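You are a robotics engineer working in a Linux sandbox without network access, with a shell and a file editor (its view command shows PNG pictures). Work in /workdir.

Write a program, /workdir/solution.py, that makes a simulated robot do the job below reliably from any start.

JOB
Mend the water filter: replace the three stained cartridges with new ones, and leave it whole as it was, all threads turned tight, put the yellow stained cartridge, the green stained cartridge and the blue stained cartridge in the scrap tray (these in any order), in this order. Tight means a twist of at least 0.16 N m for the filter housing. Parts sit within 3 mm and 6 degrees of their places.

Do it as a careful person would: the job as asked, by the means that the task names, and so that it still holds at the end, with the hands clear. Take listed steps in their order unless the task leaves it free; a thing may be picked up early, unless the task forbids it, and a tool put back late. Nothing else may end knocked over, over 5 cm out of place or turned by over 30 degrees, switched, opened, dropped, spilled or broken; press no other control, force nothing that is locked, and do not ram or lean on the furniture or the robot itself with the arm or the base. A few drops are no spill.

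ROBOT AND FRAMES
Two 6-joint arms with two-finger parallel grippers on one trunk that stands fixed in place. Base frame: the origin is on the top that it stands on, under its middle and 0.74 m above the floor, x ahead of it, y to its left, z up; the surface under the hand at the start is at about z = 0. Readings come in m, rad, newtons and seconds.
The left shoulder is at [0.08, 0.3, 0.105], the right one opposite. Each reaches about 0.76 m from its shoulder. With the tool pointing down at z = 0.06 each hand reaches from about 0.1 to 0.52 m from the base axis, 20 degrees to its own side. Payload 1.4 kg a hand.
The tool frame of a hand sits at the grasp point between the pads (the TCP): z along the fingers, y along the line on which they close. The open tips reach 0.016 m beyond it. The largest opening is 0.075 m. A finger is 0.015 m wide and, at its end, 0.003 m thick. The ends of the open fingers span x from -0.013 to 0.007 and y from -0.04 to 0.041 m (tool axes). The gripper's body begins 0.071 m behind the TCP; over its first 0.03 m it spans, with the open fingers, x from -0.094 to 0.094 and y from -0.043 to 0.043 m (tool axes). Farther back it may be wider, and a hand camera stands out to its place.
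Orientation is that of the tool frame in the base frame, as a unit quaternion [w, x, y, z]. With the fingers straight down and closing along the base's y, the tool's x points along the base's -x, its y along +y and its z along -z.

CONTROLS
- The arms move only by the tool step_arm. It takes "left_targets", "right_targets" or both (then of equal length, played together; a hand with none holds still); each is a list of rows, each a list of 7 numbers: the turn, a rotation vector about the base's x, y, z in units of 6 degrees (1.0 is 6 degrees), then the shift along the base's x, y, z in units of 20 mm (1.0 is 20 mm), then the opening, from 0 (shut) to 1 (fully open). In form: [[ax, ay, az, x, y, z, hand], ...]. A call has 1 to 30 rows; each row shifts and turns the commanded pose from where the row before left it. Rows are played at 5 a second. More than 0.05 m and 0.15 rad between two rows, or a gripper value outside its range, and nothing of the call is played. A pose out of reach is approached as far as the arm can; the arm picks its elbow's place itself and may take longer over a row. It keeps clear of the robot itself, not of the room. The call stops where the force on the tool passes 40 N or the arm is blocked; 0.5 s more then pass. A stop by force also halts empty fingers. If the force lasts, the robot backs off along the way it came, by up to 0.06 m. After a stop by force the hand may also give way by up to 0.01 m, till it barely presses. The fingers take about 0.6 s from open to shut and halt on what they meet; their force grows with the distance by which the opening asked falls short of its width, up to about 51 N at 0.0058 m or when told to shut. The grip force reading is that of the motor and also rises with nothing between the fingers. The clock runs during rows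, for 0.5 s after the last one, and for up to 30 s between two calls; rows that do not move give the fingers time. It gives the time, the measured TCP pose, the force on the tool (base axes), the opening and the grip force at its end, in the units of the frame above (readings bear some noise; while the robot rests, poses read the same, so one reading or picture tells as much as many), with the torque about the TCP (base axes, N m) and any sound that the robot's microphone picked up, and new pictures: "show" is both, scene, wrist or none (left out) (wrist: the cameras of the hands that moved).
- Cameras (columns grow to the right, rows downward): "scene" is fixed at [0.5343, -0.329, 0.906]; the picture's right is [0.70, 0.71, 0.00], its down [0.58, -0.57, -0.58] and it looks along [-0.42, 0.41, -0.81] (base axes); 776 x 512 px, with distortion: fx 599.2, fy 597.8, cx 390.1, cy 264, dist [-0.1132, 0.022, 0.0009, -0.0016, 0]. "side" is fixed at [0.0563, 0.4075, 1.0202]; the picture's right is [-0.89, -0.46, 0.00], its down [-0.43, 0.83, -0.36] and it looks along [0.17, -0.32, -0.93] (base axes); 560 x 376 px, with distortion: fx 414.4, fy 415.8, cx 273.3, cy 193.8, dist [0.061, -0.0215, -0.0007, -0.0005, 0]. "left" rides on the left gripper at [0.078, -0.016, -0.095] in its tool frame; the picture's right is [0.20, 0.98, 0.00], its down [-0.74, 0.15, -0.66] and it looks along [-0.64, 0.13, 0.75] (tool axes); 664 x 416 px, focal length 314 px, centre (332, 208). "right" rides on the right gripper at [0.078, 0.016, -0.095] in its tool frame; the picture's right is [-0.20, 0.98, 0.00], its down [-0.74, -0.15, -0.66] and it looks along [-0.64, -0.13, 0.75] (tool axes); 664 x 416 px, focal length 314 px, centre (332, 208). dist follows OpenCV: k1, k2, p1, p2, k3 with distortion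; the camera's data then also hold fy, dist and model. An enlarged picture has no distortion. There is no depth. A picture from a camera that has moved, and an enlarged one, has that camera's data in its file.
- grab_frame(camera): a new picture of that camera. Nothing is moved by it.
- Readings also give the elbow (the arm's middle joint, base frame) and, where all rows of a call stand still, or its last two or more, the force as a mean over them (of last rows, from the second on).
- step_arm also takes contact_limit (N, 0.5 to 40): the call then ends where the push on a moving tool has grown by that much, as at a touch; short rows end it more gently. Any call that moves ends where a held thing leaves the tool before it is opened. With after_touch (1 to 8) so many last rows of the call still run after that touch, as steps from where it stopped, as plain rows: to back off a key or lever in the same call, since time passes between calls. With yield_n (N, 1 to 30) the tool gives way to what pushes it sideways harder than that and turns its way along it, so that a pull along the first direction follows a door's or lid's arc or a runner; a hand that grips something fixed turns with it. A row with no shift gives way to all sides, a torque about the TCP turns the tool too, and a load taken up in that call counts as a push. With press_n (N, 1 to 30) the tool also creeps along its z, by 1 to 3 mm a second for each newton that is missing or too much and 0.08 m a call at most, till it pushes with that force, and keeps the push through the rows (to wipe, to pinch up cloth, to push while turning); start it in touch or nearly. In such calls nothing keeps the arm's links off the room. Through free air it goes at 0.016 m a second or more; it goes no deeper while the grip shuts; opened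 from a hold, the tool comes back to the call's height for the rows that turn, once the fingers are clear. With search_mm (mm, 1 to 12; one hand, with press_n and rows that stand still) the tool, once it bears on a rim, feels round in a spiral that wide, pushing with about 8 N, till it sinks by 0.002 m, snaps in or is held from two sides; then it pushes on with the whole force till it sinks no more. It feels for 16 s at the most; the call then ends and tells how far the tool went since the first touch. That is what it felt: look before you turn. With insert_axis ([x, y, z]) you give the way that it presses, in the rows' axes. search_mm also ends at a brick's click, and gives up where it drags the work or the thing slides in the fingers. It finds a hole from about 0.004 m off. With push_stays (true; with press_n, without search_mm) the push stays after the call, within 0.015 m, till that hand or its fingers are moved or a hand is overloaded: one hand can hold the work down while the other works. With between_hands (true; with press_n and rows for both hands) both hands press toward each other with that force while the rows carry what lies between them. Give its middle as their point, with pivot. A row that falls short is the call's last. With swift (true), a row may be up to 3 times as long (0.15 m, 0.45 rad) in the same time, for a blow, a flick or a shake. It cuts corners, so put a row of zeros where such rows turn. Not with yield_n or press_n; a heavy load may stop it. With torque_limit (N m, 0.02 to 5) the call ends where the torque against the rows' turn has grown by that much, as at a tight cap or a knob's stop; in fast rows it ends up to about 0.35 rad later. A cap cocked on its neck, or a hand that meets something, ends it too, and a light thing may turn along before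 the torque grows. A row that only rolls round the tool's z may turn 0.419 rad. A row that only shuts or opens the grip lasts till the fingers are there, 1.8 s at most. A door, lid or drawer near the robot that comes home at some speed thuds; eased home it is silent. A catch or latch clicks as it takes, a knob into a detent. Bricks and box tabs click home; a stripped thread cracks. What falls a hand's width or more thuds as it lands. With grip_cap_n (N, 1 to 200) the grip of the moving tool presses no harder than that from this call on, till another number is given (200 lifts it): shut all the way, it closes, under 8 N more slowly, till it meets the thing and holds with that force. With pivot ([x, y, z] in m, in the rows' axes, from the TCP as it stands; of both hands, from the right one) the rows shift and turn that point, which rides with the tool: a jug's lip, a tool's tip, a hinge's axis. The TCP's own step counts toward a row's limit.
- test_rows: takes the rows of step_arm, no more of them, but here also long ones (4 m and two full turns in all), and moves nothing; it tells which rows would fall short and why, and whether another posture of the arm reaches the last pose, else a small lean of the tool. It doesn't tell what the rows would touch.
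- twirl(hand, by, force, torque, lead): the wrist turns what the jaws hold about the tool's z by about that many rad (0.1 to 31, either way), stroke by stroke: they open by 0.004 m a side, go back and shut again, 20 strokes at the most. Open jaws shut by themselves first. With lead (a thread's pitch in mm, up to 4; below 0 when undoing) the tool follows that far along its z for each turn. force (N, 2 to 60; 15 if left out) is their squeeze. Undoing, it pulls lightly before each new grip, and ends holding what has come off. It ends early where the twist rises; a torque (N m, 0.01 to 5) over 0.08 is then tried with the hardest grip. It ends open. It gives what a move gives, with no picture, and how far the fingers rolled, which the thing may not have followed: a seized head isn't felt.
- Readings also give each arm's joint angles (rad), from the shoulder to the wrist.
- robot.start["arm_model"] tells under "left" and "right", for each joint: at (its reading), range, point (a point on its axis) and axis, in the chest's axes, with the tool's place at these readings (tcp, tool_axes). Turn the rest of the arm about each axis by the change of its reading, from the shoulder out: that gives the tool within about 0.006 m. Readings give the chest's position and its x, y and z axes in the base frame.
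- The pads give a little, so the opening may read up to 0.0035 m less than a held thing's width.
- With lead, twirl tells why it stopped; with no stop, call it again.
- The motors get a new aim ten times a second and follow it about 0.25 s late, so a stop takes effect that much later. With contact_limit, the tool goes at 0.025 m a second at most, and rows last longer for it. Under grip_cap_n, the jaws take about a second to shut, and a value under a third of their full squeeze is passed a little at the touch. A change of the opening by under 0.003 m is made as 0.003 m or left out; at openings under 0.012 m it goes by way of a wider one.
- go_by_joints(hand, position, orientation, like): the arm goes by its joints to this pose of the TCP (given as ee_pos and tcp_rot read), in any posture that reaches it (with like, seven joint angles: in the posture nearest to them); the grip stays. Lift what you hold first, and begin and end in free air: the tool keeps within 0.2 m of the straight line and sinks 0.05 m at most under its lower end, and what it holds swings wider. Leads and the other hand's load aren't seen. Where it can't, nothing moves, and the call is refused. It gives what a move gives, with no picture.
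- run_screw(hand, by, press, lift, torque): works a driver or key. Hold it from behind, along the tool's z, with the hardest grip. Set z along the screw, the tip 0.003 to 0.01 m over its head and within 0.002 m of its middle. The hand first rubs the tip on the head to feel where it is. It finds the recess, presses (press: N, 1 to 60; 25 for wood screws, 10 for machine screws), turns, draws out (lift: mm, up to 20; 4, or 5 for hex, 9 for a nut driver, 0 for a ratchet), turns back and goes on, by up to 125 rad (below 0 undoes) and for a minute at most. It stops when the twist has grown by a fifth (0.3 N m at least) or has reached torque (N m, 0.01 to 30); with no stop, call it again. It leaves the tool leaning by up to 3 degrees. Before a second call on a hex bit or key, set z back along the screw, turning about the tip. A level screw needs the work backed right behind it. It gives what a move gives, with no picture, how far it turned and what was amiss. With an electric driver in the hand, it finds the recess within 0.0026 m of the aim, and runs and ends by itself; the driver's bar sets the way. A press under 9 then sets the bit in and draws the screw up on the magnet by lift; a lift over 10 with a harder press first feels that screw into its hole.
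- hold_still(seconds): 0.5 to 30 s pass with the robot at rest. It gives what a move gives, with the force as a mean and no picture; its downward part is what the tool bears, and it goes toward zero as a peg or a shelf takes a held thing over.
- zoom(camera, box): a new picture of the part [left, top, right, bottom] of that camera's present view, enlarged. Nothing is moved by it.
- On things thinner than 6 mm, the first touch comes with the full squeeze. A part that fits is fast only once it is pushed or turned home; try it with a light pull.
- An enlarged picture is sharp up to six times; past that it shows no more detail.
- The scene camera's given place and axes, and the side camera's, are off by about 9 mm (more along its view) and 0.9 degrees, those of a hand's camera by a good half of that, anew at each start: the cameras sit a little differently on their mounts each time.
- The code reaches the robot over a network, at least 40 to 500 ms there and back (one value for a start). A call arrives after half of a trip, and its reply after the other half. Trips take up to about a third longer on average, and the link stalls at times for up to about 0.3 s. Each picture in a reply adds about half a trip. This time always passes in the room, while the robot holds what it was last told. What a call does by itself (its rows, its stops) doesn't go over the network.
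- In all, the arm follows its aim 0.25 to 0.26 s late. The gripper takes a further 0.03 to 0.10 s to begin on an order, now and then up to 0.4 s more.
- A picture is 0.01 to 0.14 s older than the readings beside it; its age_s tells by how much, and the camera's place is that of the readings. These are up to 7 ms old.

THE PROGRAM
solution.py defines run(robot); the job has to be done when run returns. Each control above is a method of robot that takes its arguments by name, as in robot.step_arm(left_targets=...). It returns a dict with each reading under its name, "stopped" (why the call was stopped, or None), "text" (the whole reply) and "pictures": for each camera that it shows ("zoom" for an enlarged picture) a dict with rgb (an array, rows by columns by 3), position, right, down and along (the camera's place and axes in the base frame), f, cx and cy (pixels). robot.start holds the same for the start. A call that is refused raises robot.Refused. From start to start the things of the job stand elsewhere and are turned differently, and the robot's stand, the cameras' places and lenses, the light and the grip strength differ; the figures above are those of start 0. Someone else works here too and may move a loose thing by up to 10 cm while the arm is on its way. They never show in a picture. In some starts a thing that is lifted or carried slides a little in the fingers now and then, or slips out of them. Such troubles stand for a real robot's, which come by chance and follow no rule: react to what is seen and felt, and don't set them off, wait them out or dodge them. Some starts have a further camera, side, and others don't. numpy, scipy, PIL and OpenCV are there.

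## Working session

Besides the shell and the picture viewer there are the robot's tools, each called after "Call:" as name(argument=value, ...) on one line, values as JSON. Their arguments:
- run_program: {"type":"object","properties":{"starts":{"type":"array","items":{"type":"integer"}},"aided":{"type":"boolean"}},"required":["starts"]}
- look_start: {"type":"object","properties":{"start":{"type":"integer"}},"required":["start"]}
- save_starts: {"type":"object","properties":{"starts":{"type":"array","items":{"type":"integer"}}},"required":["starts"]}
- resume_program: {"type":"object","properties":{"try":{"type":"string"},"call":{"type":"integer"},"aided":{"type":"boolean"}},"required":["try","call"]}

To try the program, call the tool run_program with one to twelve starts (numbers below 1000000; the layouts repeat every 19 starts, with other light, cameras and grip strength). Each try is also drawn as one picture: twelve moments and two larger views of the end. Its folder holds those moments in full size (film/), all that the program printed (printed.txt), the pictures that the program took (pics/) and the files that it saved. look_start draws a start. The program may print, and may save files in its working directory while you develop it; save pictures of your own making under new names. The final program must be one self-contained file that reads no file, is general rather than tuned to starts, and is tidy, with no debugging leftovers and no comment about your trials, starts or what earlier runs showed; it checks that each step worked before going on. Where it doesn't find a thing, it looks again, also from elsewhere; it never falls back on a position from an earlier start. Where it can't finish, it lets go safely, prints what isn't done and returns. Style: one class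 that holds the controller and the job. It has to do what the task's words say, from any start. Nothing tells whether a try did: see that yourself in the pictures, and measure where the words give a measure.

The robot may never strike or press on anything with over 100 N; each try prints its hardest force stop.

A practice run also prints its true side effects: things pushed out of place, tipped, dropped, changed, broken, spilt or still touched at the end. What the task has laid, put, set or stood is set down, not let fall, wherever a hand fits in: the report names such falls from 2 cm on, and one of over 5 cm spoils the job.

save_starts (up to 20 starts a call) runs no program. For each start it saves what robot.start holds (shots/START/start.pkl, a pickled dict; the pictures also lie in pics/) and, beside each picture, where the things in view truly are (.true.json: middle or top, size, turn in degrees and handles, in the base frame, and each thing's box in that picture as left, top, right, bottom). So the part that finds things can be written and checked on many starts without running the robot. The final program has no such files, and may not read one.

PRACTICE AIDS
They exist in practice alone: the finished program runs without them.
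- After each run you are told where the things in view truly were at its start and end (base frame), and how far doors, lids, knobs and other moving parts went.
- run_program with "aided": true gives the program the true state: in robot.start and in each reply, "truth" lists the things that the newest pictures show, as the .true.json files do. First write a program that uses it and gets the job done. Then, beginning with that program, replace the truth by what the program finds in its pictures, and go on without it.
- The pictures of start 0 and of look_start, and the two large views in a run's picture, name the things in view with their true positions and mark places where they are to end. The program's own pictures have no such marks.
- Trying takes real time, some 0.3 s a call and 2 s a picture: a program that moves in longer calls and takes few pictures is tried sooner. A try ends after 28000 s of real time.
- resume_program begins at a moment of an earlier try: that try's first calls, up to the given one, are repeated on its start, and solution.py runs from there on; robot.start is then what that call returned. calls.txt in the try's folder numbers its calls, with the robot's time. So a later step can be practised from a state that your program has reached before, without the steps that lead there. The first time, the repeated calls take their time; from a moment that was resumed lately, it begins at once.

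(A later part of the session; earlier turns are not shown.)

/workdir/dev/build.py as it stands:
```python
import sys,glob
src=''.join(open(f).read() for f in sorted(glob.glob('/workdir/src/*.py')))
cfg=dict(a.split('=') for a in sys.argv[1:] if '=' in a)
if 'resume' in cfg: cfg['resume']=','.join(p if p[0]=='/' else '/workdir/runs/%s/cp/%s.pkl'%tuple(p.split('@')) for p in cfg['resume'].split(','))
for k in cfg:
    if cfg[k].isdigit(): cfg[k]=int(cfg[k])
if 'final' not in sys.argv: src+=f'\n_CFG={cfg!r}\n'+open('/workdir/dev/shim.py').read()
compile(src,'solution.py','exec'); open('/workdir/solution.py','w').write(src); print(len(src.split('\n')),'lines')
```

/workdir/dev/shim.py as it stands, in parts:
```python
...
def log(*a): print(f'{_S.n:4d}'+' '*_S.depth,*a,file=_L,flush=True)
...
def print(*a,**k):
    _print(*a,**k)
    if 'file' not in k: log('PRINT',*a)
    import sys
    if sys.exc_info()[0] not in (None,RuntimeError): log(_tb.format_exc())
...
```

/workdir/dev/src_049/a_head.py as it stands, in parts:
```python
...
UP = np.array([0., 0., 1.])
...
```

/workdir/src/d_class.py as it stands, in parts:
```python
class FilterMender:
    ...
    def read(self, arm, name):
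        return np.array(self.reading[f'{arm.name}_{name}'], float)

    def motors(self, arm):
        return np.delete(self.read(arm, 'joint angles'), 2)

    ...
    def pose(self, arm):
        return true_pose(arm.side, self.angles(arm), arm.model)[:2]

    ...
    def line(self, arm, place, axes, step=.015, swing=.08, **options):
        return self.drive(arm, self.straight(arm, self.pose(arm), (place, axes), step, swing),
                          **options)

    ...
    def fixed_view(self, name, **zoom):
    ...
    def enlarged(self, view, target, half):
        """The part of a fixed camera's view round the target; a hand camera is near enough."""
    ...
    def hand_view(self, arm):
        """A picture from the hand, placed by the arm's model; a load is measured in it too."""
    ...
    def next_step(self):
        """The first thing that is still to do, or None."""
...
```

```bash
cd /workdir && sed -n 800,1160p src/d_class.py
```

```text
        self.line(arm, way.place + .06 * UP, way.axes, step=.01)
        arm.gap = FULL_GAP
        self.inspect(arm, thing, self.angles(arm))

    def set_down(self, arm, target, site):
        thing = arm.load
        self.travel(arm, self.best_way(arm, thing, arm.grasp, target, site).hover)
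        view = self.hand_view(arm)
        if site == 'tray' and inside(view, project(view, self.tray_rim())).sum() > 7:
            if not (self.measure_tray(view) and self.in_tray(target.foot, .031)
                    and all(other.site for other in self.things)):
                raise RuntimeError('the place in the scrap tray is not where it was')
        way = self.best_way(arm, thing, arm.grasp, target, site)
        self.line(arm, way.place + .012 * UP, way.axes)
        self.lower(arm, way, target)
        self.release(arm, way, target, site)

    def line_up(self, arm, way, height):
        """Bring the load to that height over its seat, by what the hand camera shows of both."""
        for _ in range(4):
            self.approach(arm, way.place + height * UP, way.axes, .0012)
            self.measure_filter(self.hand_view(arm), close=True)
            target, load = self.seat(arm.load), carried(arm.grasp, *self.pose(arm))
            way.place, way.axes = upright_pose(arm.grasp, way.axes, target)
            if np.hypot(*(load.foot - target.foot)[:2]) < .0013 and load.axis[2] > np.cos(2 * DEG):
                break
        return target

    def insert(self, arm):
        """Put the load on its station: a cartridge over the spigot, a housing over the neck."""
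        thing, visited = arm.load, []
        near = self.best_way(arm, thing, arm.grasp, self.seat(thing), 'station').hover
        blinds = [other for other in self.placed() if other.site != 'station']
        points = self.station_marks(thing.colour)
        if not any(self.measure_filter(self.look(arm, points, blinds, near, visited))
                   for _ in range(3)):
            raise RuntimeError('the filter is not where it was')
        way = self.best_way(arm, thing, arm.grasp, self.seat(thing), 'station')
        entry = (NECK_HEIGHT - THREAD_RISE) if thing.bands is HOUSING_BANDS else SPIGOT_HEIGHT
        self.travel(arm, way.hover)
        for _ in range(3):
            target = self.line_up(arm, way, entry + .005)
            pressed = way.place + (entry - .011) * UP
            self.line(arm, pressed, way.axes, step=.004, learn=0)
            if self.load_height(arm, target) > max(entry - .006, entry / 2):
                self.wiggle(arm, pressed, way.axes)
            if self.load_height(arm, target) < max(entry - .006, entry / 2):
                if thing.bands is not HOUSING_BANDS:
                    self.lower(arm, way, target)
                return self.release(arm, way, target, 'station')
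            self.line(arm, way.place + (entry + .015) * UP, way.axes, step=.005, learn=0)
        arm.lag = usual_lags()
        self.line(arm, way.above + .005 * UP, way.axes, step=.01)
        self.park(thing, 'station')
        raise RuntimeError(f'{thing.name} did not go on its station')

    def wiggle(self, arm, place, axes):
        """Circle and twist the load a little while it bears lightly on a rim."""
        t = np.linspace(0, 1, 25)[1:]
        places = place + .004 * np.sin(np.pi * t)[:, None] * heading(4 * np.pi * t)
        twisted = about(2, .2 * np.sin(2 * np.pi * t)) @ axes
        self.drive(arm, true_angles(arm.side, places, twisted, arm.model), learn=0)

    def transfer(self, thing, site):
        """Bring the thing to its station or the tray, by way of the table if need be."""
        targets = [self.seat(thing)] if site == 'station' else self.tray_places(thing)
        merit, arm, grasp, target = self.plan(thing, targets, site)
        if merit <= .15 * .2 ** thing.detours and (thing.detours < 3 or thing.site == 'hand'):
            thing.detours += 1
            return self.park(thing, site)
        if not merit:
            raise RuntimeError(f'no way was found to move {thing.name}')
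        self.pick(arm, thing, grasp)
        if site == 'station':
            return self.insert(arm)
        near = self.best_way(arm, thing, arm.grasp, target, site).hover
        if not (self.seek_tray(arm, near) and all(other.site for other in self.things)):
            raise RuntimeError('the scrap tray is not where it was')
        merit, _, _, target = self.plan(thing, self.tray_places(thing), site)
        if merit:
            self.set_down(arm, target, site)

    def park(self, thing, site):
        """Stand the thing on the table, where it can be taken again for the given site."""
        goal = self.seat(thing) if site == 'station' else self.tray_places(thing)[0]
        merit, arm, grasp, target = self.plan(thing, self.table_places(thing), 'table',
                                              self.merits(thing, goal, site))
        if not merit:
            raise RuntimeError(f'no way was found to move {thing.name}')
        self.pick(arm, thing, grasp)
        self.set_down(arm, target, 'table')

    def stand_up(self, thing):
        """Stand a fallen thing on the table; first, if need be, drag it clear or lay it anew."""
        places = self.table_places(thing)[::2]
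        plans = [self.plan(thing, places, 'table')]
        if plans[0][0] < .25:
            onward = np.max([self.merits(thing, place, 'table') for place in places[:60:6]], 0)
            centres = np.array([place.foot for place in places]) + thing.radius * UP
            roomy = centres[distance(centres, self.solids(thing)) > .08]
            targets = [centred(thing.bands, centre, axis) for centre in roomy[::2]
                       for axis in heading(SPINS[::2])]
            plans.append(self.plan(thing, targets, 'table', onward))
        merit, arm, grasp, target = max(plans, key=lambda plan: plan[0] * (1 + (plan is plans[0])))
        if merit < .12 and thing.site != 'hand' and self.drag(thing):
            return
        if not merit:
            raise RuntimeError(f'no way was found to move {thing.name}')
        self.pick(arm, thing, grasp)
        self.set_down(arm, target, 'table')

    def plan_drag(self, thing, arms):
        """The arm, the pose just above the thing's back, and the shift that gives it most room."""
        way = Record(merit=0)
        for arm, tilt in product(arms, np.array([90, -90, 70, -70]) * DEG):
            grasp = grasp_of(thing, tilt, thing.length / 2, thing.radius + .032)
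            place, axes, hover, merit = self.ways(arm, thing, grasp, thing, .04, thing.radius)
            merit *= ramp(-axes[:, 2, 2], .6, 1)
            i = merit.argmax()
            if merit[i] > way.merit:
                way = Record(merit=merit[i], arm=arm, place=place[i], axes=axes[i], hover=hover[i])
        if not way.merit:
            return None
        shifts = np.arange(7)[:, None, None] * .01 * heading(SPINS)
        core = thing.foot + np.outer(np.linspace(.01, thing.length - .01, 5), thing.axis)
        room = distance(core + shifts[..., None, :], self.solids(thing))
        gain = (np.minimum(room, .07).mean(-1)
                - 9 * (room[0].min() - np.minimum.accumulate(room.min(-1))))
        q = true_angles(way.arm.side, way.place + shifts, way.axes, way.arm.model)
        hand = np.minimum(self.clearance(way.arm, q, [thing], gap=thing.radius), joint_margin(q))
        gain[np.minimum.accumulate(hand) < .002] = -1
        way.shift = shifts.reshape(-1, 3)[gain.argmax()]
        return way if gain.max() > gain[0, 0] + .003 else None

    def drag(self, thing):
        """Slide a lying thing clear under the fingertips; tells whether there was a way to."""
        way = self.plan_drag(thing, self.arms)
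        if not way:
            return False
        arm = way.arm
        self.inspect(arm, thing, way.hover)
        way = thing.fallen and self.plan_drag(thing, [arm])
        if not way:
            return True
        self.travel(arm, way.hover)
        self.set_fingers(arm, thing.radius)
        self.approach(arm, way.place + .012 * way.axes[:, 2], way.axes, .003)
        place, axes, _ = forward(arm.side, arm.command)
        self.send(arm, [inverse(arm.side, place + t * way.shift, axes)
                        for t in [0] * 8 + [*eased(20)]], press_n=3)
        self.realign(arm)
        self.line(arm, self.pose(arm)[0] + .05 * UP, way.axes, step=.006)
        thing.foot = thing.foot + way.shift
        self.set_fingers(arm, FULL_GAP)
        self.inspect(arm, thing, self.angles(arm))
        return True

    # ------------------------------------------------------------ the threads

    def plan_strokes(self, housing, arms):
        """The longest stroke that has room: the arm, the axes at its ends, and the way in."""
        best, target = Record(value=0), part(housing.bands, housing.foot)
        for arm, tilt in product(arms, TILTS[:7]):
            grasp = grasp_of(housing, tilt)
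            _, axes, _, merit = self.ways(arm, housing, grasp, target, 0)
            _, _, hover, access = self.ways(arm, housing, grasp, target, .045)
            for first, steps in product(range(len(SPINS)), range(3, 10)):
                span = np.arange(first, first + steps + 1) % len(SPINS)
                entry = span[access[span].argmax()]
                value = (min(merit[span].min(), 1.5 * access[entry], .5) * steps ** .7
                         * (1 - .5 * abs(tilt - 20 * DEG)) * (1 + .1 * merit[span].mean()))
                if value > best.value:
                    best = Record(value=value, arm=arm, ends=axes[span[[0, -1]]],
                                  entry=axes[entry], hover=hover[entry])
        if not best.value:
            raise RuntimeError(f'there is no room to turn {housing.name}')
        return best

    def wind(self, housing, way, amount):
        """Turn a housing by strokes, undoing it if way is 1; tells whether the thread ended."""
        strokes = self.plan_strokes(housing, self.arms)
        arm, turned, ended = strokes.arm, 0, False
        self.inspect(arm, housing, strokes.hover)
        strokes = self.plan_strokes(housing, [arm])
        first, last = strokes.ends[::way]
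        self.travel(arm, strokes.hover)
        self.check(arm, housing)
        self.line(arm, housing.foot + housing.grip_height * UP, strokes.entry)
        while turned < amount and not ended:
            place = housing.foot + housing.grip_height * UP
            self.line(arm, place, first, swing=.11)
            self.grip(arm, housing)
            housing.free = housing.tight = False
            before = self.pose(arm)[1]
            if way > 0 and housing.foot[2] < DECK + THREAD_RISE / 2:
                self.line(arm, place + .002 * UP, last, swing=.1, learn=0)
            else:
                ended = self.stroke(arm, place + (.003 if way > 0 else -.002) * UP, last, way)
            step = abs(turn_vector(self.pose(arm)[1] @ before.T)[2])
            height = housing.foot[2] + way * step * THREAD_PITCH / (2 * np.pi)
            housing.foot = np.r_[housing.foot[:2], np.clip(height, DECK, DECK + THREAD_RISE)]
            turned += step
            self.set_fingers(arm, FULL_GAP)
        self.line(arm, place, strokes.entry, swing=.11)
        self.line(arm, place + .04 * UP, strokes.entry)
        return arm, ended

    def stroke(self, arm, place, last, way):
        """Turn to the last axes, feeling into each rise of the twist; tells if the thread ends."""
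        for _ in range(4):
            if way * turn_vector(last @ self.pose(arm)[1].T)[2] < .1:
                break
            arrived = self.line(arm, place, last, swing=.075, learn=0, torque_limit=.3)
            if arrived and -way * self.read(arm, 'moment')[2] < TIGHT_TWIST - .1:
                break
            if self.meets_stop(arm, way):
                return True
        return False

    def meets_stop(self, arm, way):
        """Turn on in small steps; tells whether the twist rose as at the end of a thread."""
        felt = 0
        for count in range(7):
            place, axes, _ = forward(arm.side, arm.command)
            onward = inverse(arm.side, place, about(2, way * 3 * DEG) @ axes)
            if joint_margin(onward) < .01:
                break
            self.send(arm, [onward])
            twist = -way * self.read(arm, 'moment')[2]
            felt += twist * (twist > TIGHT_TWIST)
            if felt > 1.6 * TIGHT_TWIST:
                return True
            if count > 1 and twist < TIGHT_TWIST / 2:
                break
        return False

    def unscrew(self, housing):
        risen = (housing.foot[2] - DECK) / THREAD_PITCH * 2 * np.pi * (not housing.tight)
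        self.wind(housing, 1, max(THREAD_TURN - risen, 0) + 2.2)
        housing.free = True

    def tighten(self, housing):
        arm, tight = self.wind(housing, -1, THREAD_TURN + 2.5 * np.pi)
        self.inspect(arm, housing, self.angles(arm))
        if not (tight and housing.seated and housing.foot[2] < DECK + .002):
            housing.seated = housing.seated and housing.foot[2] < DECK + THREAD_RISE / 2
            raise RuntimeError(f'{housing.name} did not come tight')
        housing.tight, housing.foot, housing.axis = True, self.station(housing.colour), UP

    # ------------------------------------------------------------ the job

    def next_step(self):
        """The first thing that is still to do, or None."""
        if self.centre is None or self.filter_misses > 2:
            return self.find_filter
        for arm in self.arms:
            if len(arm.sights) < 6:
                return partial(self.calibrate, arm)
        if not self.tray:
            return self.find_tray
        if any(thing.site is None for thing in self.things):
            return self.find_things
        held = [arm.load for arm in self.arms if arm.load]
        for thing in held or self.things:
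            if thing.fallen and not (thing.site == 'tray' and thing is self.stained[thing.colour]):
                return partial(self.stand_up, thing)
        for colour in COLOURS:
            housing, stained, new = self.housings[colour], self.stained[colour], self.new[colour]
            if housing.site == 'station' and not (housing.free or new.seated and housing.seated):
                return partial(self.unscrew, housing)
            if not new.seated:
                if housing.site in ('station', 'hand'):
                    return partial(self.park, housing, 'station')
                if stained.site in ('station', 'hand'):
                    return partial(self.park, stained, 'tray')
                return partial(self.transfer, new, 'station')
            if not housing.seated:
                return partial(self.transfer, housing, 'station')
            if not housing.tight:
                return partial(self.tighten, housing)
        for stained in held or self.stained.values():
            if stained.site != 'tray':
                return partial(self.transfer, stained, 'tray')
        return None

    def free_hands(self):
        """After a setback: note a lost load, let go of what is fixed, and rise into free air."""
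        for arm in (arm for arm in self.arms if arm.rest is None):
            arm.lag = usual_lags()
            if arm.load and not self.holds(arm, arm.load):
                arm.load.foot = carried(arm.grasp, *self.pose(arm)).foot
                arm.load.site, arm.load = None, None
            if not arm.load and arm.gap < FULL_GAP:
                self.set_fingers(arm, min(arm.gap + SQUEEZE + FINGER_ROOM, FULL_GAP))
            place, axes = self.pose(arm)
            q = true_angles(arm.side, place + np.outer(np.arange(1, 13) * .01, UP), axes, arm.model)
            q = np.vstack([self.angles(arm), q[np.cumprod(joint_margin(q) > .04) > 0]])
            self.drive(arm, q[:np.minimum(self.clearance(arm, q), .02).argmax() + 1], learn=0)
            arm.gap = arm.gap if arm.load else FULL_GAP

    def begin(self):
        for arm in self.arms:
            x, y, _ = self.pose(arm)[0]
            self.line(arm, np.array([x - .04, y, .2]), attitude(0., 20 * DEG))

    def attempt(self, step):
        """Take a step; tells whether it went without a setback."""
        try:
            step()
            return True
        except (RuntimeError, ValueError, IndexError) as setback:
            print(f'Setback: {setback}.')
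            if step != self.free_hands:
                self.attempt(self.free_hands)
            return False

    def not_done(self):
        left = [f'{new.name} is not in the filter' for new in self.new.values() if not new.seated]
        left += [f'{item.name} is not tight' for item in self.housings.values() if not item.tight]
        return left + [f'{stained.name} is not in the scrap tray'
                       for stained in self.stained.values() if stained.site != 'tray']

    def put_aside(self, arm):
        """Set the load down on the table, standing or lying, so that the job can be given up."""
        thing = arm.load
        places = self.table_places(thing)[:60:3]
        places += [centred(thing.bands, place.foot + thing.radius * UP, axis)
                   for place in places[:5] for axis in heading(SPINS[::3])]
        merit, _, _, target = self.plan(thing, places, 'table')
        if not merit:
            raise RuntimeError(f'no place was found for {thing.name}')
        self.set_down(arm, target, 'table')

    def work(self):
        setbacks = 0
        for _ in range(90):
            step = self.next_step()
            if step is None or setbacks > 20:
                break
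            if not self.attempt(step):
                setbacks += 8 if step == self.find_things else 1
        for arm, _ in product(self.arms, range(3)):
            if arm.load:
                self.attempt(partial(self.put_aside, arm))
        for arm in self.arms:
            self.attempt(partial(self.rest, arm))
        left = self.not_done()
        print(f"Not done: {'; '.join(left)}." if left else 'The job is done.')


def run(robot):
    mender = FilterMender(robot)
    mender.attempt(mender.begin)
    mender.work()
```

```bash
cd /workdir && grep -n "travel l\|line l\|out of reach" runs/050_start129/log.txt | sed -n '25,200p' | grep -v "row 1" | cut -c1-190 | awk 'NR<=60'; grep -l "robot's body" runs/0[34]*/log.txt; cat dev/shim.py | head -150
```

```text
237: 558    !! step_arm None ["left hand out of reach, approached as far as the arm can: row 2 (row 2: the arm would meet the robot's body; short by 0.01 m and 0.035 rad)", 'stops so far: 3,
239: 559   line l [118.8 126.6  85.5] e=[-2.   1.5 32.7] er=[0.2 0.6 0.4] F=[-0.1  0.5 -0.7] M=[-1. -3.  1.] gap=35.9 gf=29
242: 561   line l [118.8 126.6  71.5] e=[-1.4  2.1 46.8] er=[0.3 0.5 0.5] F=[-0.6  0.  -0.5] M=[ 1. -3. -3.] gap=35.9 gf=29
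245: 563   line l [118.8 126.6  67.5] e=[-1.4  2.1 50.8] er=[0.3 0.5 0.5] F=[-0.9 -0.1  0.4] M=[ 0. -2. -3.] gap=35.9 gf=30
255: 567   travel l [ 93.8 126.6 133.5] az -15 tilt 62 e=[-0.   1.9 -1. ] clr 20
259: 569    !! step_arm None ["left hand out of reach, approached as far as the arm can: row 2 (row 2: the arm would meet the robot's body; short by 0.008 m and 0.035 rad)", 'stops so far: 3
261: 570   line l [ 93.8 126.6  85.5] e=[ 0.2  4.8 31.1] er=[0.3 0.4 0.6] F=[ 0.2  0.3 -0.4] M=[ 0. -4.  0.] gap=35.9 gf=30
264: 572   line l [ 93.8 126.6  71.5] e=[ 0.   4.7 45.1] er=[0.3 0.4 0.6] F=[ 0.1 -0.2  0.1] M=[ 1. -1. -5.] gap=35.9 gf=29
267: 574   line l [ 93.8 126.6  67.5] e=[ 0.5  4.9 49.1] er=[0.3 0.4 0.7] F=[0.1 0.1 0.1] M=[ 3. -3. -3.] gap=35.9 gf=29
277: 578   travel l [ 94.4 103.1 133.5] az -30 tilt 62 e=[ 1.3  1.2 -3. ] clr 26
281: 580    !! step_arm None ["left hand out of reach, approached as far as the arm can: row 2 (row 2: the arm would meet the robot's body; short by 0.005 m and 0.017 rad)", 'stops so far: 3
283: 581   line l [ 94.4 103.1  85.5] e=[ 0.7  1.6 24.8] er=[0.6 0.  0.1] F=[-0.1 -1.2 -1.1] M=[-3.  2.  0.] gap=35.9 gf=29
286: 583   line l [ 94.4 103.1  71.5] e=[ 0.8  2.3 38.2] er=[0.8 0.  0.1] F=[-0.2 -0.3 -0.5] M=[-5. -2.  0.] gap=35.9 gf=29
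289: 585   line l [ 94.4 103.1  67.5] e=[ 1.1  2.6 42.1] er=[ 0.8 -0.   0.1] F=[ 0.   0.7 -0.1] M=[-1. -4.  2.] gap=35.9 gf=30
299: 589   travel l [ 69.4 103.1 133.5] az -30 tilt 62 e=[-0.3  0.8 -2.9] clr 20
304: 591   line l [ 69.4 103.1  85.5] e=[-1.   2.5 -3.2] er=[ 1.  -0.1 -0.3] F=[ 0.4 -0.7  2.2] M=[9. 1. 3.] gap=35.9 gf=29
306: 592   line l [ 69.4 103.1  71.5] e=[ 6.5 -3.4 11.1] er=[-0.9 -3.2 -1.1] F=[-1.5  0.8  6.1] M=[24. 10. -2.] gap=35.9 gf=30
308: 593   line l [ 69.4 103.1  67.5] e=[ 6.5 -3.1 14. ] er=[-1.1 -3.2 -1.2] F=[0.  0.9 9.9] M=[20. 11.  2.] gap=35.9 gf=29
318: 597   travel l [118.8 126.6 133.5] az -15 tilt 62 e=[-1.2  1.9 -2.4] clr 19
322: 599    !! step_arm None ["left hand out of reach, approached as far as the arm can: row 2 (row 2: the arm would meet the robot's body; short by 0.009 m and 0.0 rad)", 'stops so far: 3, 
324: 600   line l [118.8 126.6  85.5] e=[ 1.7  6.1 30.6] er=[ 2.1 -0.4  0.2] F=[ 0.2 -0.4 -0.4] M=[6. 8. 1.] gap=35.9 gf=30
327: 602   line l [118.8 126.6  71.5] e=[ 1.8  6.1 44.7] er=[ 2.1 -0.4  0.3] F=[-0.2 -0.5  0.4] M=[2. 6. 1.] gap=35.9 gf=29
330: 604   line l [118.8 126.6  67.5] e=[ 1.8  6.  48.7] er=[ 2.  -0.4  0.3] F=[-0.4  0.6 -0.6] M=[ 3. 10.  2.] gap=35.9 gf=29
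340: 608   travel l [ 94.4 103.1 133.5] az -30 tilt 62 e=[-0.3  0.3 -2.1] clr 26
344: 610    !! step_arm None ["left hand out of reach, approached as far as the arm can: row 3 (row 3: the arm would meet the robot's body; short by 0.014 m and 0.0 rad)", 'stops so far: 3, 
346: 611   line l [ 94.4 103.1  85.5] e=[-1.4  0.9 19.7] er=[ 1.4 -0.1 -0.7] F=[-1.2  0.2 -0.6] M=[-4. -3. -1.] gap=35.9 gf=30
349: 613   line l [ 94.4 103.1  71.5] e=[-1.2  1.  34. ] er=[ 1.4 -0.1 -0.6] F=[-0.5 -0.7 -0.3] M=[ 4. -3.  0.] gap=35.9 gf=29
352: 615   line l [ 94.4 103.1  67.5] e=[-1.2  1.  38. ] er=[ 1.4 -0.1 -0.6] F=[-0.7  0.2 -0.6] M=[-3. -4.  0.] gap=35.9 gf=30
362: 619   travel l [ 69.4 103.1 133.5] az -30 tilt 62 e=[-1.2  0.7 -1.5] clr 20
367: 621   line l [ 69.4 103.1  85.5] e=[ 2.2  2.7 -3.7] er=[ 1.4 -0.4  0.1] F=[-0.9  1.5  1.2] M=[11. -1.  7.] gap=35.9 gf=29
369: 622   line l [ 69.4 103.1  71.5] e=[ 5.8 -2.  11. ] er=[-0.8 -2.7 -1.1] F=[-0.1  0.2  6.2] M=[22.  3. -1.] gap=35.9 gf=29
371: 623   line l [ 69.4 103.1  67.5] e=[ 6.7 -2.1 14.1] er=[-0.8 -2.9 -0.9] F=[-0.5  0.9  8.7] M=[25. 14.  1.] gap=35.9 gf=29
381: 627   travel l [118.8 126.6 133.5] az -15 tilt 62 e=[ 1.6  2.  -4.5] clr 19
387: 630   line l [118.8 126.6  85.5] e=[ 1.8  5.1 33.2] er=[ 1.3 -0.1  0.7] F=[ 0.5 -0.1 -0.3] M=[ 2. -1.  0.] gap=35.9 gf=29
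390: 632   line l [118.8 126.6  71.5] e=[ 2.   5.5 47.1] er=[ 1.4 -0.2  0.8] F=[-0.3  0.9 -1.2] M=[ 2. -2. -6.] gap=35.9 gf=29
393: 634   line l [118.8 126.6  67.5] e=[ 2.   5.5 50.4] er=[ 1.4 -0.1  0.8] F=[ 0.7 -0.4  0. ] M=[ 2. -5. -1.] gap=35.9 gf=30
403: 638   travel l [ 69.4 103.1 133.5] az -30 tilt 62 e=[ 1.1  1.3 -2.1] clr 20
408: 640   line l [ 69.4 103.1  85.5] e=[ 1.1  2.4 -2.4] er=[ 0.6 -0.1 -0.2] F=[-0.2 -0.5  1.5] M=[15. -6.  0.] gap=35.9 gf=30
410: 641   line l [ 69.4 103.1  71.5] e=[ 4.1 -3.6 10.9] er=[-1.2 -3.  -1.5] F=[0.1 0.6 7.4] M=[22.  6.  0.] gap=35.9 gf=29
412: 642   line l [ 69.4 103.1  67.5] e=[ 5.6 -3.  13.7] er=[-0.8 -3.5 -1.3] F=[-2.9  1.9  9.6] M=[12. 16.  5.] gap=35.9 gf=30
422: 646   travel l [118.8 126.6 133.5] az -15 tilt 62 e=[-0.  -1.2 -1.1] clr 19
426: 648    !! step_arm None ["left hand out of reach, approached as far as the arm can: row 2 (row 2: the arm would meet the robot's body; short by 0.008 m and 0.0 rad)", 'stops so far: 3, 
428: 649   line l [118.5 126.7  85.5] e=[-1.8  2.4 29.8] er=[1.4 1.8 0.5] F=[-0.4 -0.5 -0.8] M=[ 0.  0. -1.] gap=35.9 gf=29
431: 651   line l [118.5 126.7  71.5] e=[-1.8  2.6 43.7] er=[1.4 1.8 0.5] F=[-0.6  0.3 -0.6] M=[-4. -1.  0.] gap=35.9 gf=30
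434: 653   line l [118.5 126.7  67.5] e=[-1.8  2.6 47.7] er=[1.5 1.7 0.4] F=[-0.1 -0.3 -0.5] M=[ 1. -2. -1.] gap=35.9 gf=30
445: 658    travel l [ 94.2 103.3 133.5] az -30 tilt 63 e=[ 24.   23.4 -19.1] clr 27
463: 662   travel l [ 94.2 103.3 133.5] az -30 tilt 63 e=[-0.1  2.3 -3.4] clr 27
467: 664    !! step_arm None ["left hand out of reach, approached as far as the arm can: row 2 (row 2: the arm would meet the robot's body; short by 0.019 m and 0.017 rad)", 'stops so far: 3
469: 665   line l [ 94.2 103.3  85.5] e=[-0.4  3.6 28.1] er=[ 1.   0.2 -0.3] F=[ 0.8  0.3 -0.4] M=[ 0. -1.  1.] gap=35.9 gf=29
472: 667   line l [ 94.2 103.3  71.5] e=[-0.3  3.5 42.2] er=[ 1.   0.2 -0.3] F=[-0.1 -0.7 -0.5] M=[-3. -6. -2.] gap=35.9 gf=29
475: 669   line l [ 94.2 103.3  67.5] e=[-0.3  3.5 46.2] er=[ 1.   0.2 -0.3] F=[-0.9 -0.4 -0.6] M=[-1. -4. -1.] gap=35.9 gf=29
485: 673   travel l [ 69.2 103.3 133.5] az -30 tilt 63 e=[-1.1  1.4 -4.3] clr 20
490: 675   line l [ 69.2 103.3  85.5] e=[ 2.   2.2 -3. ] er=[ 0.8 -0.2  0.1] F=[-1.2  1.3  1.8] M=[8. 0. 3.] gap=35.9 gf=29
492: 676   line l [ 69.2 103.3  71.5] e=[ 5.4 -2.4 10.6] er=[-0.4 -3.1 -1.3] F=[-0.1 -0.2  6.5] M=[19.  5.  1.] gap=35.9 gf=29
494: 677   line l [ 69.2 103.3  67.5] e=[ 5.9 -1.9 13.6] er=[-0.5 -3.6 -1.3] F=[-0.7  1.3  9.7] M=[16.  8.  0.] gap=35.9 gf=29
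504: 681   travel l [ 94.2 103.3 133.5] az -30 tilt 63 e=[-0.2  1.2 -3.9] clr 27
508: 683    !! step_arm None ["left hand out of reach, approached as far as the arm can: row 2 (row 2: the arm would meet the robot's body; short by 0.015 m and 0.0 rad)", 'stops so far: 3, 
510: 684   line l [ 94.2 103.3  85.5] e=[-0.4  2.4 27.5] er=[ 1.6 -0.5 -0.2] F=[-0.7 -0.2 -0.7] M=[-4. -2. -4.] gap=35.9 gf=30
513: 686   line l [ 94.2 103.3  71.5] e=[-0.5  2.6 41.4] er=[ 1.7 -0.6 -0.3] F=[ 0.  -0.3 -1.1] M=[ 0. -8. -4.] gap=35.9 gf=30
516: 688   line l [ 94.2 103.3  67.5] e=[-0.5  2.6 45.5] er=[ 1.7 -0.6 -0.3] F=[ 0.7 -0.4 -0.9] M=[-6. -2. -3.] gap=35.9 gf=29
runs/033_start35/log.txt


# ======== dev shim
import pickle as _pk, time as _tm, os as _os, json as _js, traceback as _tb
np.set_printoptions(precision=1,suppress=True,linewidth=220)
_L=open('log.txt','w'); _S=Record(n=0,depth=0,truth={},m=None,t0=_tm.time(),pic='')
def log(*a): print(f'{_S.n:4d}'+' '*_S.depth,*a,file=_L,flush=True)
def _short(x):
    if isinstance(x,Record):
        return getattr(x,'name',None) or (f'part{x.foot*1e3}' if hasattr(x,'foot') else 'rec')
    if isinstance(x,(float,np.floating)): return f'{x:.2f}'
    if isinstance(x,(np.ndarray,list,dict)): return '.'
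    if isinstance(x,tuple): return '('+','.join(map(_short,x))+')'
    return str(x)
def _tr(thing):
    nm='filter housing' if thing.bands is HOUSING_BANDS else 'stained cartridge' if 'stained' in thing.name else 'filter cartridge'
    T=_S.truth.get(nm)
    if not T or thing.foot is None: return ''
    c=middle(thing); t=min(T,key=lambda t:np.linalg.norm(np.array(t['centre'])-c))
    return f" TRUE {np.array(t['centre'])*1e3} tilt {t['tilt']} yaw {t['yaw']} d={(c-t['centre'])*1e3}"
def _wrap(name,post=None,pre=True):
    f=getattr(FilterMender,name)
    def g(s,*a,**k):
        if pre: log('>',name,*map(_short,a))
        _S.depth+=1
        try: r=f(s,*a,**k)
        finally: _S.depth-=1
        if post: post(s,r,*a,**k)
        return r
    setattr(FilterMender,name,g)
def _call(s,control,**k):
    _S.n+=1; r=_call0(s,control,**k)
    if r.get('truth'):
        new={}
        for t in r['truth']: new.setdefault(t['name'],[]).append(t)
        _S.truth.update(new)
    extra=[l for l in r['text'].split('\n') if l and not l.startswith(('t:','left_','right_','chest','head pan','left joints allow','right joints allow','truth'))]
    if (extra and control not in('zoom','grab_frame')) or r['stopped']: log('!!',control,r['stopped'],str(extra)[:200])
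    return r
_call0=FilterMender.call; FilterMender.call=_call
_fit0=fit
def fit(view,parts,freedom,others=(),wide=False,*a,**k):
    r=_fit0(view,parts,freedom,others,wide,*a,**k)
    log(f'fit n{len(parts)} w{int(wide)} edges {r.edges} share {r.share:.2f} score {r.score:.2f} d={(r.parts[0].foot-parts[0].foot)*1e3} cam {(r.view.eye-view.eye)*1e3} {turn_vector(r.view.axes@view.axes.T)/DEG}')
    if _CFG.get('draw',1):
        im=cv2.cvtColor(np.uint8(view.rgb),cv2.COLOR_RGB2BGR); v=r.view
        for it in r.parts:
            for e in outlines(v.eye,it):
                hid=hidden(e[0],v.eye,[*r.parts,*others,*v.blinds])
                for p,h in zip(project(v,e[0]),hid):
                    if abs(p).max()<3000: cv2.circle(im,(int(p[0]*8),int(p[1]*8)),8,(90,90,90) if h else (255,0,255),-1,cv2.LINE_AA,3)
        _os.makedirs('fits',exist_ok=True); _S.k=getattr(_S,'k',0)+1 if getattr(_S,'kn',0)==_S.n else 0; _S.kn=_S.n
        cv2.imwrite(f'fits/{_S.n:04d}_{_S.k}.jpg',im)
        vv={kk:vv for kk,vv in vars(view).items() if kk not in('maps','rgb')}; vv['png']=cv2.imencode('.png',np.uint8(view.rgb))[1] if not _S.k else None
        _pk.dump((vv,parts,freedom,others,wide,a,k),open(f'fits/{_S.n:04d}_{_S.k}.pkl','wb'))
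    return r
def _st(s,arm): return f"F={s.read(arm,'contact_force')} M={s.read(arm,'moment')*100} gap={s.read(arm,'finger_gap')*1e3:.1f} gf={s.read(arm,'finger_force'):.0f}"
def _p_line(s,r,arm,place,axes,*a,**k):
    p,R=s.pose(arm); pt=arm.grasp.foot if arm.load else np.zeros(3)
    log(f"line {arm.name[0]} {place*1e3} e={(p-place+(R-axes)@pt)*1e3} er={turn_vector(R@axes.T)/DEG} {_st(s,arm)}")
def _p_travel(s,r,arm,goal):
    p,R=s.pose(arm); g,G,_=true_pose(arm.side,goal,arm.model)
    log(f"travel {arm.name[0]} {g*1e3} az {np.arctan2(G[1,2],G[0,2])/DEG:.0f} tilt {np.arccos(-G[2,2])/DEG:.0f} e={(p-g)*1e3} clr {s.clearance(arm,goal[None])[0]*1e3:.0f}")
    if np.linalg.norm(p-g)>.02:
        with np.printoptions(precision=2): log('FAR',_st(s,arm),'q',s.motors(arm),'cmd',arm.command,'route',_S.route.tolist(),s.reading['text'][-300:])
_travel0=FilterMender.travel
def _travel(s,arm,goal):
    try: _travel0(s,arm,goal)
    except RuntimeError: _p_travel(s,None,arm,goal); raise
FilterMender.travel=_travel
_wrap('route',lambda s,r,*a:setattr(_S,'route',r.round(2)),0)
def _p_thing(s,r,view,thing,*a):
    if r: log(f"= {thing.name} {thing.site} seated {thing.seated} foot {thing.foot*1e3} tilt {np.arccos(min(thing.axis[2],1))/DEG:.1f} hd {np.arctan2(thing.axis[1],thing.axis[0])/DEG:.0f}"+(f" off {(thing.foot-s.station(thing.colour))*1e3}" if thing.site=='station' else '')+_tr(thing))
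def _p_load(s,r,arm,view):
    g=arm.grasp; c=carried(g,*s.pose(arm)); t=Record(**{**vars(arm.load),'foot':c.foot,'axis':c.axis})
    log(f"= load {r} grip {(g.foot+g.axis*arm.load.grip_height)*1e3} tilt {np.arctan2(-g.axis[0],-g.axis[2])/DEG:.1f} {g.axis[1]/DEG:.1f}"+_tr(t))
def _p_model(s,r,arm):
    z=arm.model; log('model',z[:6]/DEG,z[6:12]*1e3,z[12:15]/DEG,z[15:]*1e3,None if arm.tips is None else arm.tips.ravel()*314)
for _n in 'find_filter calibrate find_tray find_things unscrew tighten park transfer pick insert set_down seek free_hands wiggle release stand_up drag put_aside'.split(): _wrap(_n)
_wrap('line',_p_line,0); _wrap('approach',_p_line,0); _wrap('travel',_p_travel,0); _wrap('measure',_p_thing,0); _wrap('settle',lambda s,r,t,f:(log('findings',[(round(q,2),None if i is None else (middle(i)*1e3).round().tolist()) for q,i in f]),_p_thing(s,r,None,t)),0)
_wrap('measure_load',_p_load,0); _wrap('solve_model',_p_model,0)
_wrap('measure_filter',lambda s,r,v,**k:log('= filter',r is not None,s.centre*1e3,f'{s.row/DEG:.1f}'),0)
_wrap('check',lambda s,r,arm,t:log('= check',r*1e3,_tr(t)),0)
_wrap('measure_tray',lambda s,r,v:log('= tray',r,s.tray.centre*1e3,f'{s.tray.angle/DEG:.0f}',[t['centre'] for t in _S.truth.get('scrap tray',[])]),0)
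_wrap('line_up',lambda s,r,arm,*a:log('= lined up',(carried(arm.grasp,*s.pose(arm)).foot-r.foot)*1e3),0)
_wrap('plan',lambda s,r,*a,**k:log('= plan',_short(r)),0)
_wrap('stroke',lambda s,r,arm,*a:log('= stroke',r,_st(s,arm)),0); _wrap('meets_stop',lambda s,r,arm,*a:log('= stop',r,_st(s,arm)),0)
_wrap('correct_cameras',lambda s,r:log('= cameras',{n:(turn_vector(c.turn)/DEG).round(1).tolist() for n,c in s.cameras.items()}))
_wrap('grip',lambda s,r,arm,*a:log('= grip',_st(s,arm)),0)
def _next(s):
    step=_next0(s); _os.makedirs('cp',exist_ok=True)
    _pk.dump({k:v for k,v in vars(s).items() if k not in('robot','reading')},open(f'cp/{_S.n}.pkl','wb'))
    _S.steps=getattr(_S,'steps',0)+1
    log(f"---- t={s.reading['t']:.0f} real={_tm.time()-_S.t0:.0f} cpu={_tm.process_time():.0f}")
    return None if _S.steps>_CFG.get('steps',999) else step
_next0=FilterMender.next_step; FilterMender.next_step=_next
_print=print
def print(*a,**k):
    _print(*a,**k)
    if 'file' not in k: log('PRINT',*a)
    import sys
    if sys.exc_info()[0] not in (None,RuntimeError): log(_tb.format_exc())
_run0=run
def run(robot):
    try:
        if _CFG.get('noside')==1 or _CFG.get('noside')==2 and int(robot.start['pictures']['scene']['rgb'].sum())%2: robot.start['pictures'].pop('side',None); log('NO SIDE')
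        if not _CFG.get('resume'): return _run0(robot)
        def _t(p): return [float(l.split()[1]) for l in open(p.split('/cp/')[0]+'/calls.txt') if l.split()[0]==p.split('/')[-1][:-4]][0]
        _CFG['resume']=min(_CFG['resume'].split(','),key=lambda p:abs(_t(p)-robot.start['t'])); log(_CFG['resume'])
        m=FilterMender(robot); vars(m).update(_pk.load(open(_CFG['resume'],'rb'))); _S.n=int(_CFG['resume'].split('/')[-1][:-4])
        for t in m.housings.values(): t.bands=HOUSING_BANDS
        vars(m).setdefault('filter_misses',0)
        [vars(a).setdefault('first_grasp',a.grasp) for a in m.arms]
        for t in m.things: vars(t).setdefault('fallen',False); vars(t).setdefault('tight',False); vars(t).setdefault('detours',0); vars(t).setdefault('opening',min(2*t.radius+FINGER_ROOM,FULL_GAP))
        import glob
        for name,c in m.cameras.items():
            if 'first' not in vars(c): c.first=np.float32(cv2.imread(sorted(glob.glob(_CFG['resume'].split('/cp/')[0]+f'/pics/0*_{name}.png'))[1])[...,::-1])
        if _CFG.get('hook'): return exec(open(_CFG['hook']).read(),{**globals(),'m':m,'robot':robot})
        m.work()
    except Exception:
        log(_tb.format_exc()); _print('CRASH',_tb.format_exc()[-200:])
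```

```bash
cd /workdir && cat > dev/h10.py <<'EOF'
def appr(arm, place, axes, tol):
    log('APPROACH', place*1e3)
    for h in (.04,.03,.02,.012,.006,0,-.004,-.008):
        m.line(arm, place+h*UP, axes, step=.005, learn=0)
        with np.printoptions(precision=3): log('q',m.motors(arm),'cmd-q',arm.command-m.motors(arm))
        if np.linalg.norm(m.read(arm,'contact_force'))>12: break
    for n in m.cameras:
        v=m.fixed_view(n); m.enlarged(v, m.pose(arm)[0]+.07*UP, .17)
    m.hand_view(arm)
    raise SystemError
m.approach=appr
try: m.next_step()()
except SystemError: pass
EOF
python dev/build.py resume=050_start129@521 hook=/workdir/dev/h10.py
cat > /tmp/st.py <<'EOF'
import re,glob,numpy as np
F=[];Q=[]
for f in glob.glob('/workdir/runs/04[4-8]*/log.txt'):
    L=open(f).read().split('\n')
    for i,l in enumerate(L):
        m=re.search(r'line (\w) .*F=\[(.*?)\] M=\[(.*?)\]',l)
        if m and i+2<len(L) and (('= check' in L[i-1] and '= grip' in L[i+1]) or ('fit' in L[i+1] and any('lined up' in x for x in L[i+1:i+12]) )):
            F.append((np.linalg.norm(np.array(m[2].split(),float)),'grip' in L[i+1],f[14:28],l[:150]))
        m=re.search(r'travel (\w) \[(.*?)\] az (\S+) tilt (\S+)',l)
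        if m:
            p=np.array(m[2].split(),float)/1e3; az,t=np.radians([float(m[3]),float(m[4])]); s=1 if m[1]=='l' else -1
            w=p[:2]-(.1663*np.sin(t)-.044*np.cos(t))*np.array([np.cos(az),np.sin(az)])-[.06,s*.3]
            Q.append((-s*np.arctan2(w[1],w[0]),f[14:28],l[:100]))
for g in (0,1):
    a=np.array([x[0] for x in F if x[1]==g]); print(g,len(a),np.percentile(a,[50,90,99,100]))
for x in sorted(F)[-8:]: print(x)
print(len(Q)); 
for x in sorted(Q)[-12:]: print(x)
EOF
python /tmp/st.py
```

```text
2079 lines
0 143 [ 6.03406994  8.27331279  9.84932467 11.45120081]
1 364 [ 2.95127043  6.96287725  9.51618577 10.09801961]
(np.float64(9.495788540189803), True, '047_start117/l', ' 353   line r [344.1  40.6 107.4] e=[ 0.8 -0.7 -0. ] er=[-0.1 -0.3  0.2] F=[5.3 7.2 3.2] M=[-8.  2. -8.] gap=56.0 gf=0')
(np.float64(9.550916186418977), True, '048_start131/l', ' 179   line l [ 229.2 -206.5   74.2] e=[-0.7  1.2 -1.2] er=[ 0.2 -0.  -0. ] F=[ 3.3 -8.8  1.7] M=[9. 1. 8.] gap=56.1 gf=0')
(np.float64(9.606768447297979), False, '047_start115/l', ' 377    line r [406.7  83.2 131.2] e=[ 0.7 -0.5 -0.6] er=[-0.1 -0.2 -0.1] F=[4.3 8.4 1.8] M=[-8. -2. -2.] gap=36.3 gf=36')
(np.float64(9.812746812182612), True, '047_start123/l', ' 507   line l [ 345.  -214.2   74.5] e=[-0.4  0.6  0.6] er=[ 0.1 -0.3 -0.3] F=[ 3.2 -9.1  1.8] M=[7. 0. 9.] gap=56.0 gf=0')
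(np.float64(10.012492197250394), True, '047_start122/l', ' 535   line l [ 232.4 -215.8   75.2] e=[-0.8 -0.2  0.4] er=[-0.2  0.1 -0.1] F=[ 1.5 -9.8  1.4] M=[8. 0. 7.] gap=55.9 gf=0')
(np.float64(10.024968827881711), False, '048_start131/l', ' 374    line r [392.3  92.7 134.3] e=[-0.6  0.3  0.6] er=[-0.   0.1 -0.2] F=[3.7 9.1 2. ] M=[ -5.   3. -12.] gap=35.4 gf=32')
(np.float64(10.098019607824101), True, '047_start123/l', ' 179   line l [ 223.5 -188.8   75.9] e=[-1.1  0.6 -2.8] er=[0.6 0.2 0.1] F=[ 3.1 -9.4  2. ] M=[ 8. -3.  8.] gap=56.0 gf=0')
(np.float64(11.451200810395388), False, '047_start118/l', ' 565    line r [366.9 139.8 133.6] e=[ 0.1 -0.4  0.3] er=[-0.2  0.2 -0.1] F=[5.1 9.6 3.6] M=[-4. -2. -5.] gap=35.6 gf=28')
3056
(np.float64(1.5566139848136642), '048_start130/l', ' 685    travel l [ 61.2 138.8 149.7] az -63 tilt 14 e=[-0.2  1.6  2.4] clr 45')
(np.float64(1.5587204344846646), '047_start113/l', ' 364     travel l [ 58.6 167.5 142. ] az -56 tilt 13 e=[ 1.7 -0.4  0.7] clr 39')
(np.float64(1.5666346972709992), '048_start133/l', ' 573    travel l [ 63.4 151.7 158.9] az -38 tilt 16 e=[0.3 0.7 1.8] clr 41')
(np.float64(1.5935173873864477), '048_start134/l', ' 505     travel l [ 60.2 149.4 148. ] az -69 tilt 18 e=[ 0.1 -0.4  2.9] clr 37')
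(np.float64(1.6156450319800997), '047_start113/l', ' 643   travel l [ 75.6 131.4 130.2] az -43 tilt 25 e=[-1.7 -0.8 -0.2] clr 27')
(np.float64(1.6210701979163926), '048_start133/l', ' 188     travel l [ 71.2 151.1 157.5] az -55 tilt 25 e=[-0.4  0.5  1.8] clr 29')
(np.float64(1.6509649899790269), '048_start143/l', ' 171     travel r [  69.5 -149.7  151.3] az 43 tilt 24 e=[-1.1 -0.1  1.5] clr 45')
(np.float64(1.7522678969875123), '048_start132/l', ' 557   travel r [  71.8 -135.6  129.8] az 34 tilt 30 e=[-1.4  3.1  0.7] clr 27')
(np.float64(1.7792302837902871), '048_start132/l', ' 196     travel l [ 58.5 162.6 159.5] az -48 tilt 26 e=[0.9 1.1 3.1] clr 42')
(np.float64(1.8376170443317434), '048_start166/l', ' 536   travel r [ 18.1 -90.3 129.5] az 76 tilt 25 e=[ 0.9  0.5 -1.4] clr 26')
(np.float64(1.9239681088662215), '048_start166/l', ' 534    travel r [   7.3 -171.5  151.3] az 74 tilt 12 e=[-0.3  1.3 -0.7] clr 21')
(np.float64(2.1490704703478527), '048_start166/l', '  65    travel l [-111.5   -2.7  148.1] az -60 tilt 23 e=[279.8 535.2  86.8] clr 30')
```

Call:
resume_program(try="050_start129", call=521, aided=true)

```text
start 129: the program crashed; ended at 1002 s after 0 calls; force stops 1, the hardest at 40 N; side effects: none; picture: runs/051_start129/film.png
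truly, at the start (base frame, m): filter cartridge middle [0.357, -0.311, 0.048], turned 134.0 degrees; filter cartridge middle [0.281, -0.319, 0.048], turned 117.0 degrees; filter cartridge middle [0.182, -0.075, 0.048], turned -156.0 degrees; filter housing middle [0.395, 0.187, 0.093], turned -90.0 degrees; filter housing middle [0.395, 0.092, 0.093], turned -90.0 degrees; filter housing middle [0.395, -0.003, 0.093], turned -90.0 degrees; stained cartridge middle [0.395, 0.187, 0.082], turned -90.0 degrees; stained cartridge middle [0.395, 0.092, 0.082], turned -90.0 degrees; stained cartridge middle [0.395, -0.003, 0.082], turned -90.0 degrees; filter scrap top [0.345, 0.365, 0.004], turned -90.0 degrees; scrap tray middle [0.345, 0.365, 0.02], turned -90.0 degrees; leaflet middle [0.596, 0.269, 0.133], turned -98.0 degrees; filter base middle [0.395, 0.065, 0.085], turned -90.0 degrees; limiter ring middle [0.255, -0.485, 0.005], turned -90.0 degrees; swivel spout middle [0.395, -0.563, 0.052], turned 0.0 degrees; spout rest middle [0.395, -0.563, 0.023], turned 0.0 degrees
truly, at the end (base frame, m): filter cartridge middle [0.357, -0.311, 0.048], turned 134.0 degrees; filter cartridge middle [0.394, -0.003, 0.082], turned -147.0 degrees; filter housing middle [0.395, 0.187, 0.093], turned -90.0 degrees; filter housing middle [0.246, 0.09, 0.059], turned 112.0 degrees; filter housing middle [0.395, -0.003, 0.093], turned 76.0 degrees; stained cartridge middle [0.395, 0.187, 0.082], turned -90.0 degrees; stained cartridge middle [0.268, 0.193, 0.048], turned -73.0 degrees; stained cartridge middle [0.268, -0.031, 0.048], turned -81.0 degrees; filter scrap top [0.345, 0.365, 0.004], turned -90.0 degrees; limiter ring middle [0.255, -0.485, 0.005], turned -90.0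 degrees; glide ring middle [0.255, -0.575, 0.004], turned -90.0 degrees; filter base middle [0.395, 0.065, 0.085], turned -90.0 degrees; foot ring middle [0.255, -0.675, 0.006], turned -90.0 degrees; swivel spout middle [0.395, -0.563, 0.052], turned 0.0 degrees; spout rest middle [0.395, -0.563, 0.023], turned 0.0 degrees; scrap tray middle [0.345, 0.365, 0.02], turned -90.0 degrees
.py", line 2059, in print
    if sys.exc_info()[0] not in (None,RuntimeError): log(_tb.format_exc())
                                                     ~~~^^^^^^^^^^^^^^^^^^
  File "solution.py", line 1964, in log
    def log(*a): print(f'{_S.n:4d}'+' '*_S.depth,*a,file=_L,flush=True)
                 ~~~~~^^^^^^^^^^^^^^^^^^^^^^^^^^^^^^^^^^^^^^^^^^^^^^^^^
  File "solution.py", line 2059, in print
    if sys.exc_info()[0] not in (None,RuntimeError): log(_tb.format_exc())
                                                         ~~~~~~~~~~~~~~^^
    return "".join(format_exception(sys.exception(), limit=limit, chain=chain))
                   ~~~~~~~~~~~~~~~~^^^^^^^^^^^^^^^^^^^^^^^^^^^^^^^^^^^^^^^^^^^
    te = TracebackException(type(value), value, tb, limit=limit, compact=True)
    self.stack = StackSummary._extract_from_extended_frame_gen(
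                 ~~~~~~~~~~~~~~~~~~~~~~~~~~~~~~~~~~~~~~~~~~~~~^
        _walk_tb_with_full_positions(exc_traceback),
        ^^^^^^^^^^^^^^^^^^^^^^^^^^^^^^^^^^^^^^^^^^^^
        limit=limit, lookup_lines=lookup_lines,
        ^^^^^^^^^^^^^^^^^^^^^^^^^^^^^^^^^^^^^^^
        capture_locals=capture_locals)
        ^^^^^^^^^^^^^^^^^^^^^^^^^^^^^^
    f.line
    self._set_lines()
    ~~~~~~~~~~~~~~~^^
    line = linecache.getline(self.filename, lineno).rstrip()
           ~~~~~~~~~~~~~~~~~^^^^^^^^^^^^^^^^^^^^^^^
    lines = getlines(filename, module_globals)
    return updatecache(filename, module_globals)
RecursionError: maximum recursion depth exceeded
```

```bash
cd /workdir && sed -i "s/^def log(\*a): print(/_print=print\ndef log(*a): _print(/; s/^_print=print\ndef print/def print/" dev/shim.py && python - <<'EOF'
s=open('/workdir/dev/shim.py').read()
s=s.replace("_print=print\ndef print(","def print(")
open('/workdir/dev/shim.py','w').write(s)
EOF
grep -n "_print" dev/shim.py; head -c 1500 runs/051_start129/log.txt; cat dev/build.py | head -30; ls runs/050_start129/cp | sort -n | head -12 | tr '\n' ' '
```

```text
5:np.set_printoptions(precision=1,suppress=True,linewidth=220)
7:_print=print
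8:def log(*a): _print(f'{_S.n:4d}'+' '*_S.depth,*a,file=_L,flush=True)
99:    _print(*a,**k)
121:        log(_tb.format_exc()); _print('CRASH',_tb.format_exc()[-200:])
   0 /workdir/runs/050_start129/cp/521.pkl
 521 Traceback (most recent call last):
  File "solution.py", line 2075, in run
    if _CFG.get('hook'): return exec(open(_CFG['hook']).read(),{**globals(),'m':m,'robot':robot})
                                ~~~~^^^^^^^^^^^^^^^^^^^^^^^^^^^^^^^^^^^^^^^^^^^^^^^^^^^^^^^^^^^^^
  File "<string>", line 12, in <module>
  File "solution.py", line 2049, in _next
    _pk.dump({k:v for k,v in vars(s).items() if k not in('robot','reading')},open(f'cp/{_S.n}.pkl','wb'))
    ~~~~~~~~^^^^^^^^^^^^^^^^^^^^^^^^^^^^^^^^^^^^^^^^^^^^^^^^^^^^^^^^^^^^^^^^^^^^^^^^^^^^^^^^^^^^^^^^^^^^^
_pickle.PicklingError: Can't pickle <function appr at 0x7f497ec43740>: import of module '<run_path>' failed

 521 Traceback (most recent call last):
  File "solution.py", line 2075, in run
    if _CFG.get('hook'): return exec(open(_CFG['hook']).read(),{**globals(),'m':m,'robot':robot})
                                ~~~~^^^^^^^^^^^^^^^^^^^^^^^^^^^^^^^^^^^^^^^^^^^^^^^^^^^^^^^^^^^^^
  File "<string>", line 12, in <module>
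  File "solution.py", line 2049, in _next
    _pk.dump({k:v for k,v in vars(s).items() if k not in('robot','reading')},open(f'cp/{_S.n}.pkl','wb'))
    ~~~~~~~~^^^^^^^^^^^^^^^^^^^^^^^^^^^^^^^^^^^^^^^^^^^^^^^^^^^^^^^^^^^^^^^^^^^^^^^^^^^^^^^^^^^^^^^^^^^^^
_pickle.PicklingError: Can't pickle <function appr at 0x7f497ec43740>: import of module '<run_path>' failed

 521 Traceback (most recent call last):
  File "solution.py", line 2075, in run
    if _CFG.get('hoimport sys,glob
src=''.join(open(f).read() for f in sorted(glob.glob('/workdir/src/*.py')))
cfg=dict(a.split('=') for a in sys.argv[1:] if '=' in a)
if 'resume' in cfg: cfg['resume']=','.join(p if p[0]=='/' else '/workdir/runs/%s/cp/%s.pkl'%tuple(p.split('@')) for p in cfg['resume'].split(','))
for k in cfg:
    if cfg[k].isdigit(): cfg[k]=int(cfg[k])
if 'final' not in sys.argv: src+=f'\n_CFG={cfg!r}\n'+open('/workdir/dev/shim.py').read()
compile(src,'solution.py','exec'); open('/workdir/solution.py','w').write(src); print(len(src.split('\n')),'lines')
406.pkl 426.pkl 445.pkl 457.pkl 490.pkl 508.pkl 521.pkl 534.pkl 553.pkl 564.pkl 575.pkl 586.pkl 
```

```bash
cd /workdir && sed -i 's/^m.approach=appr/step=m.next_step(); m.approach=appr/; s/^try: m.next_step()()/try: step()/' dev/h10.py && python dev/build.py resume=050_start129@521 hook=/workdir/dev/h10.py
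```

```text
2079 lines
```

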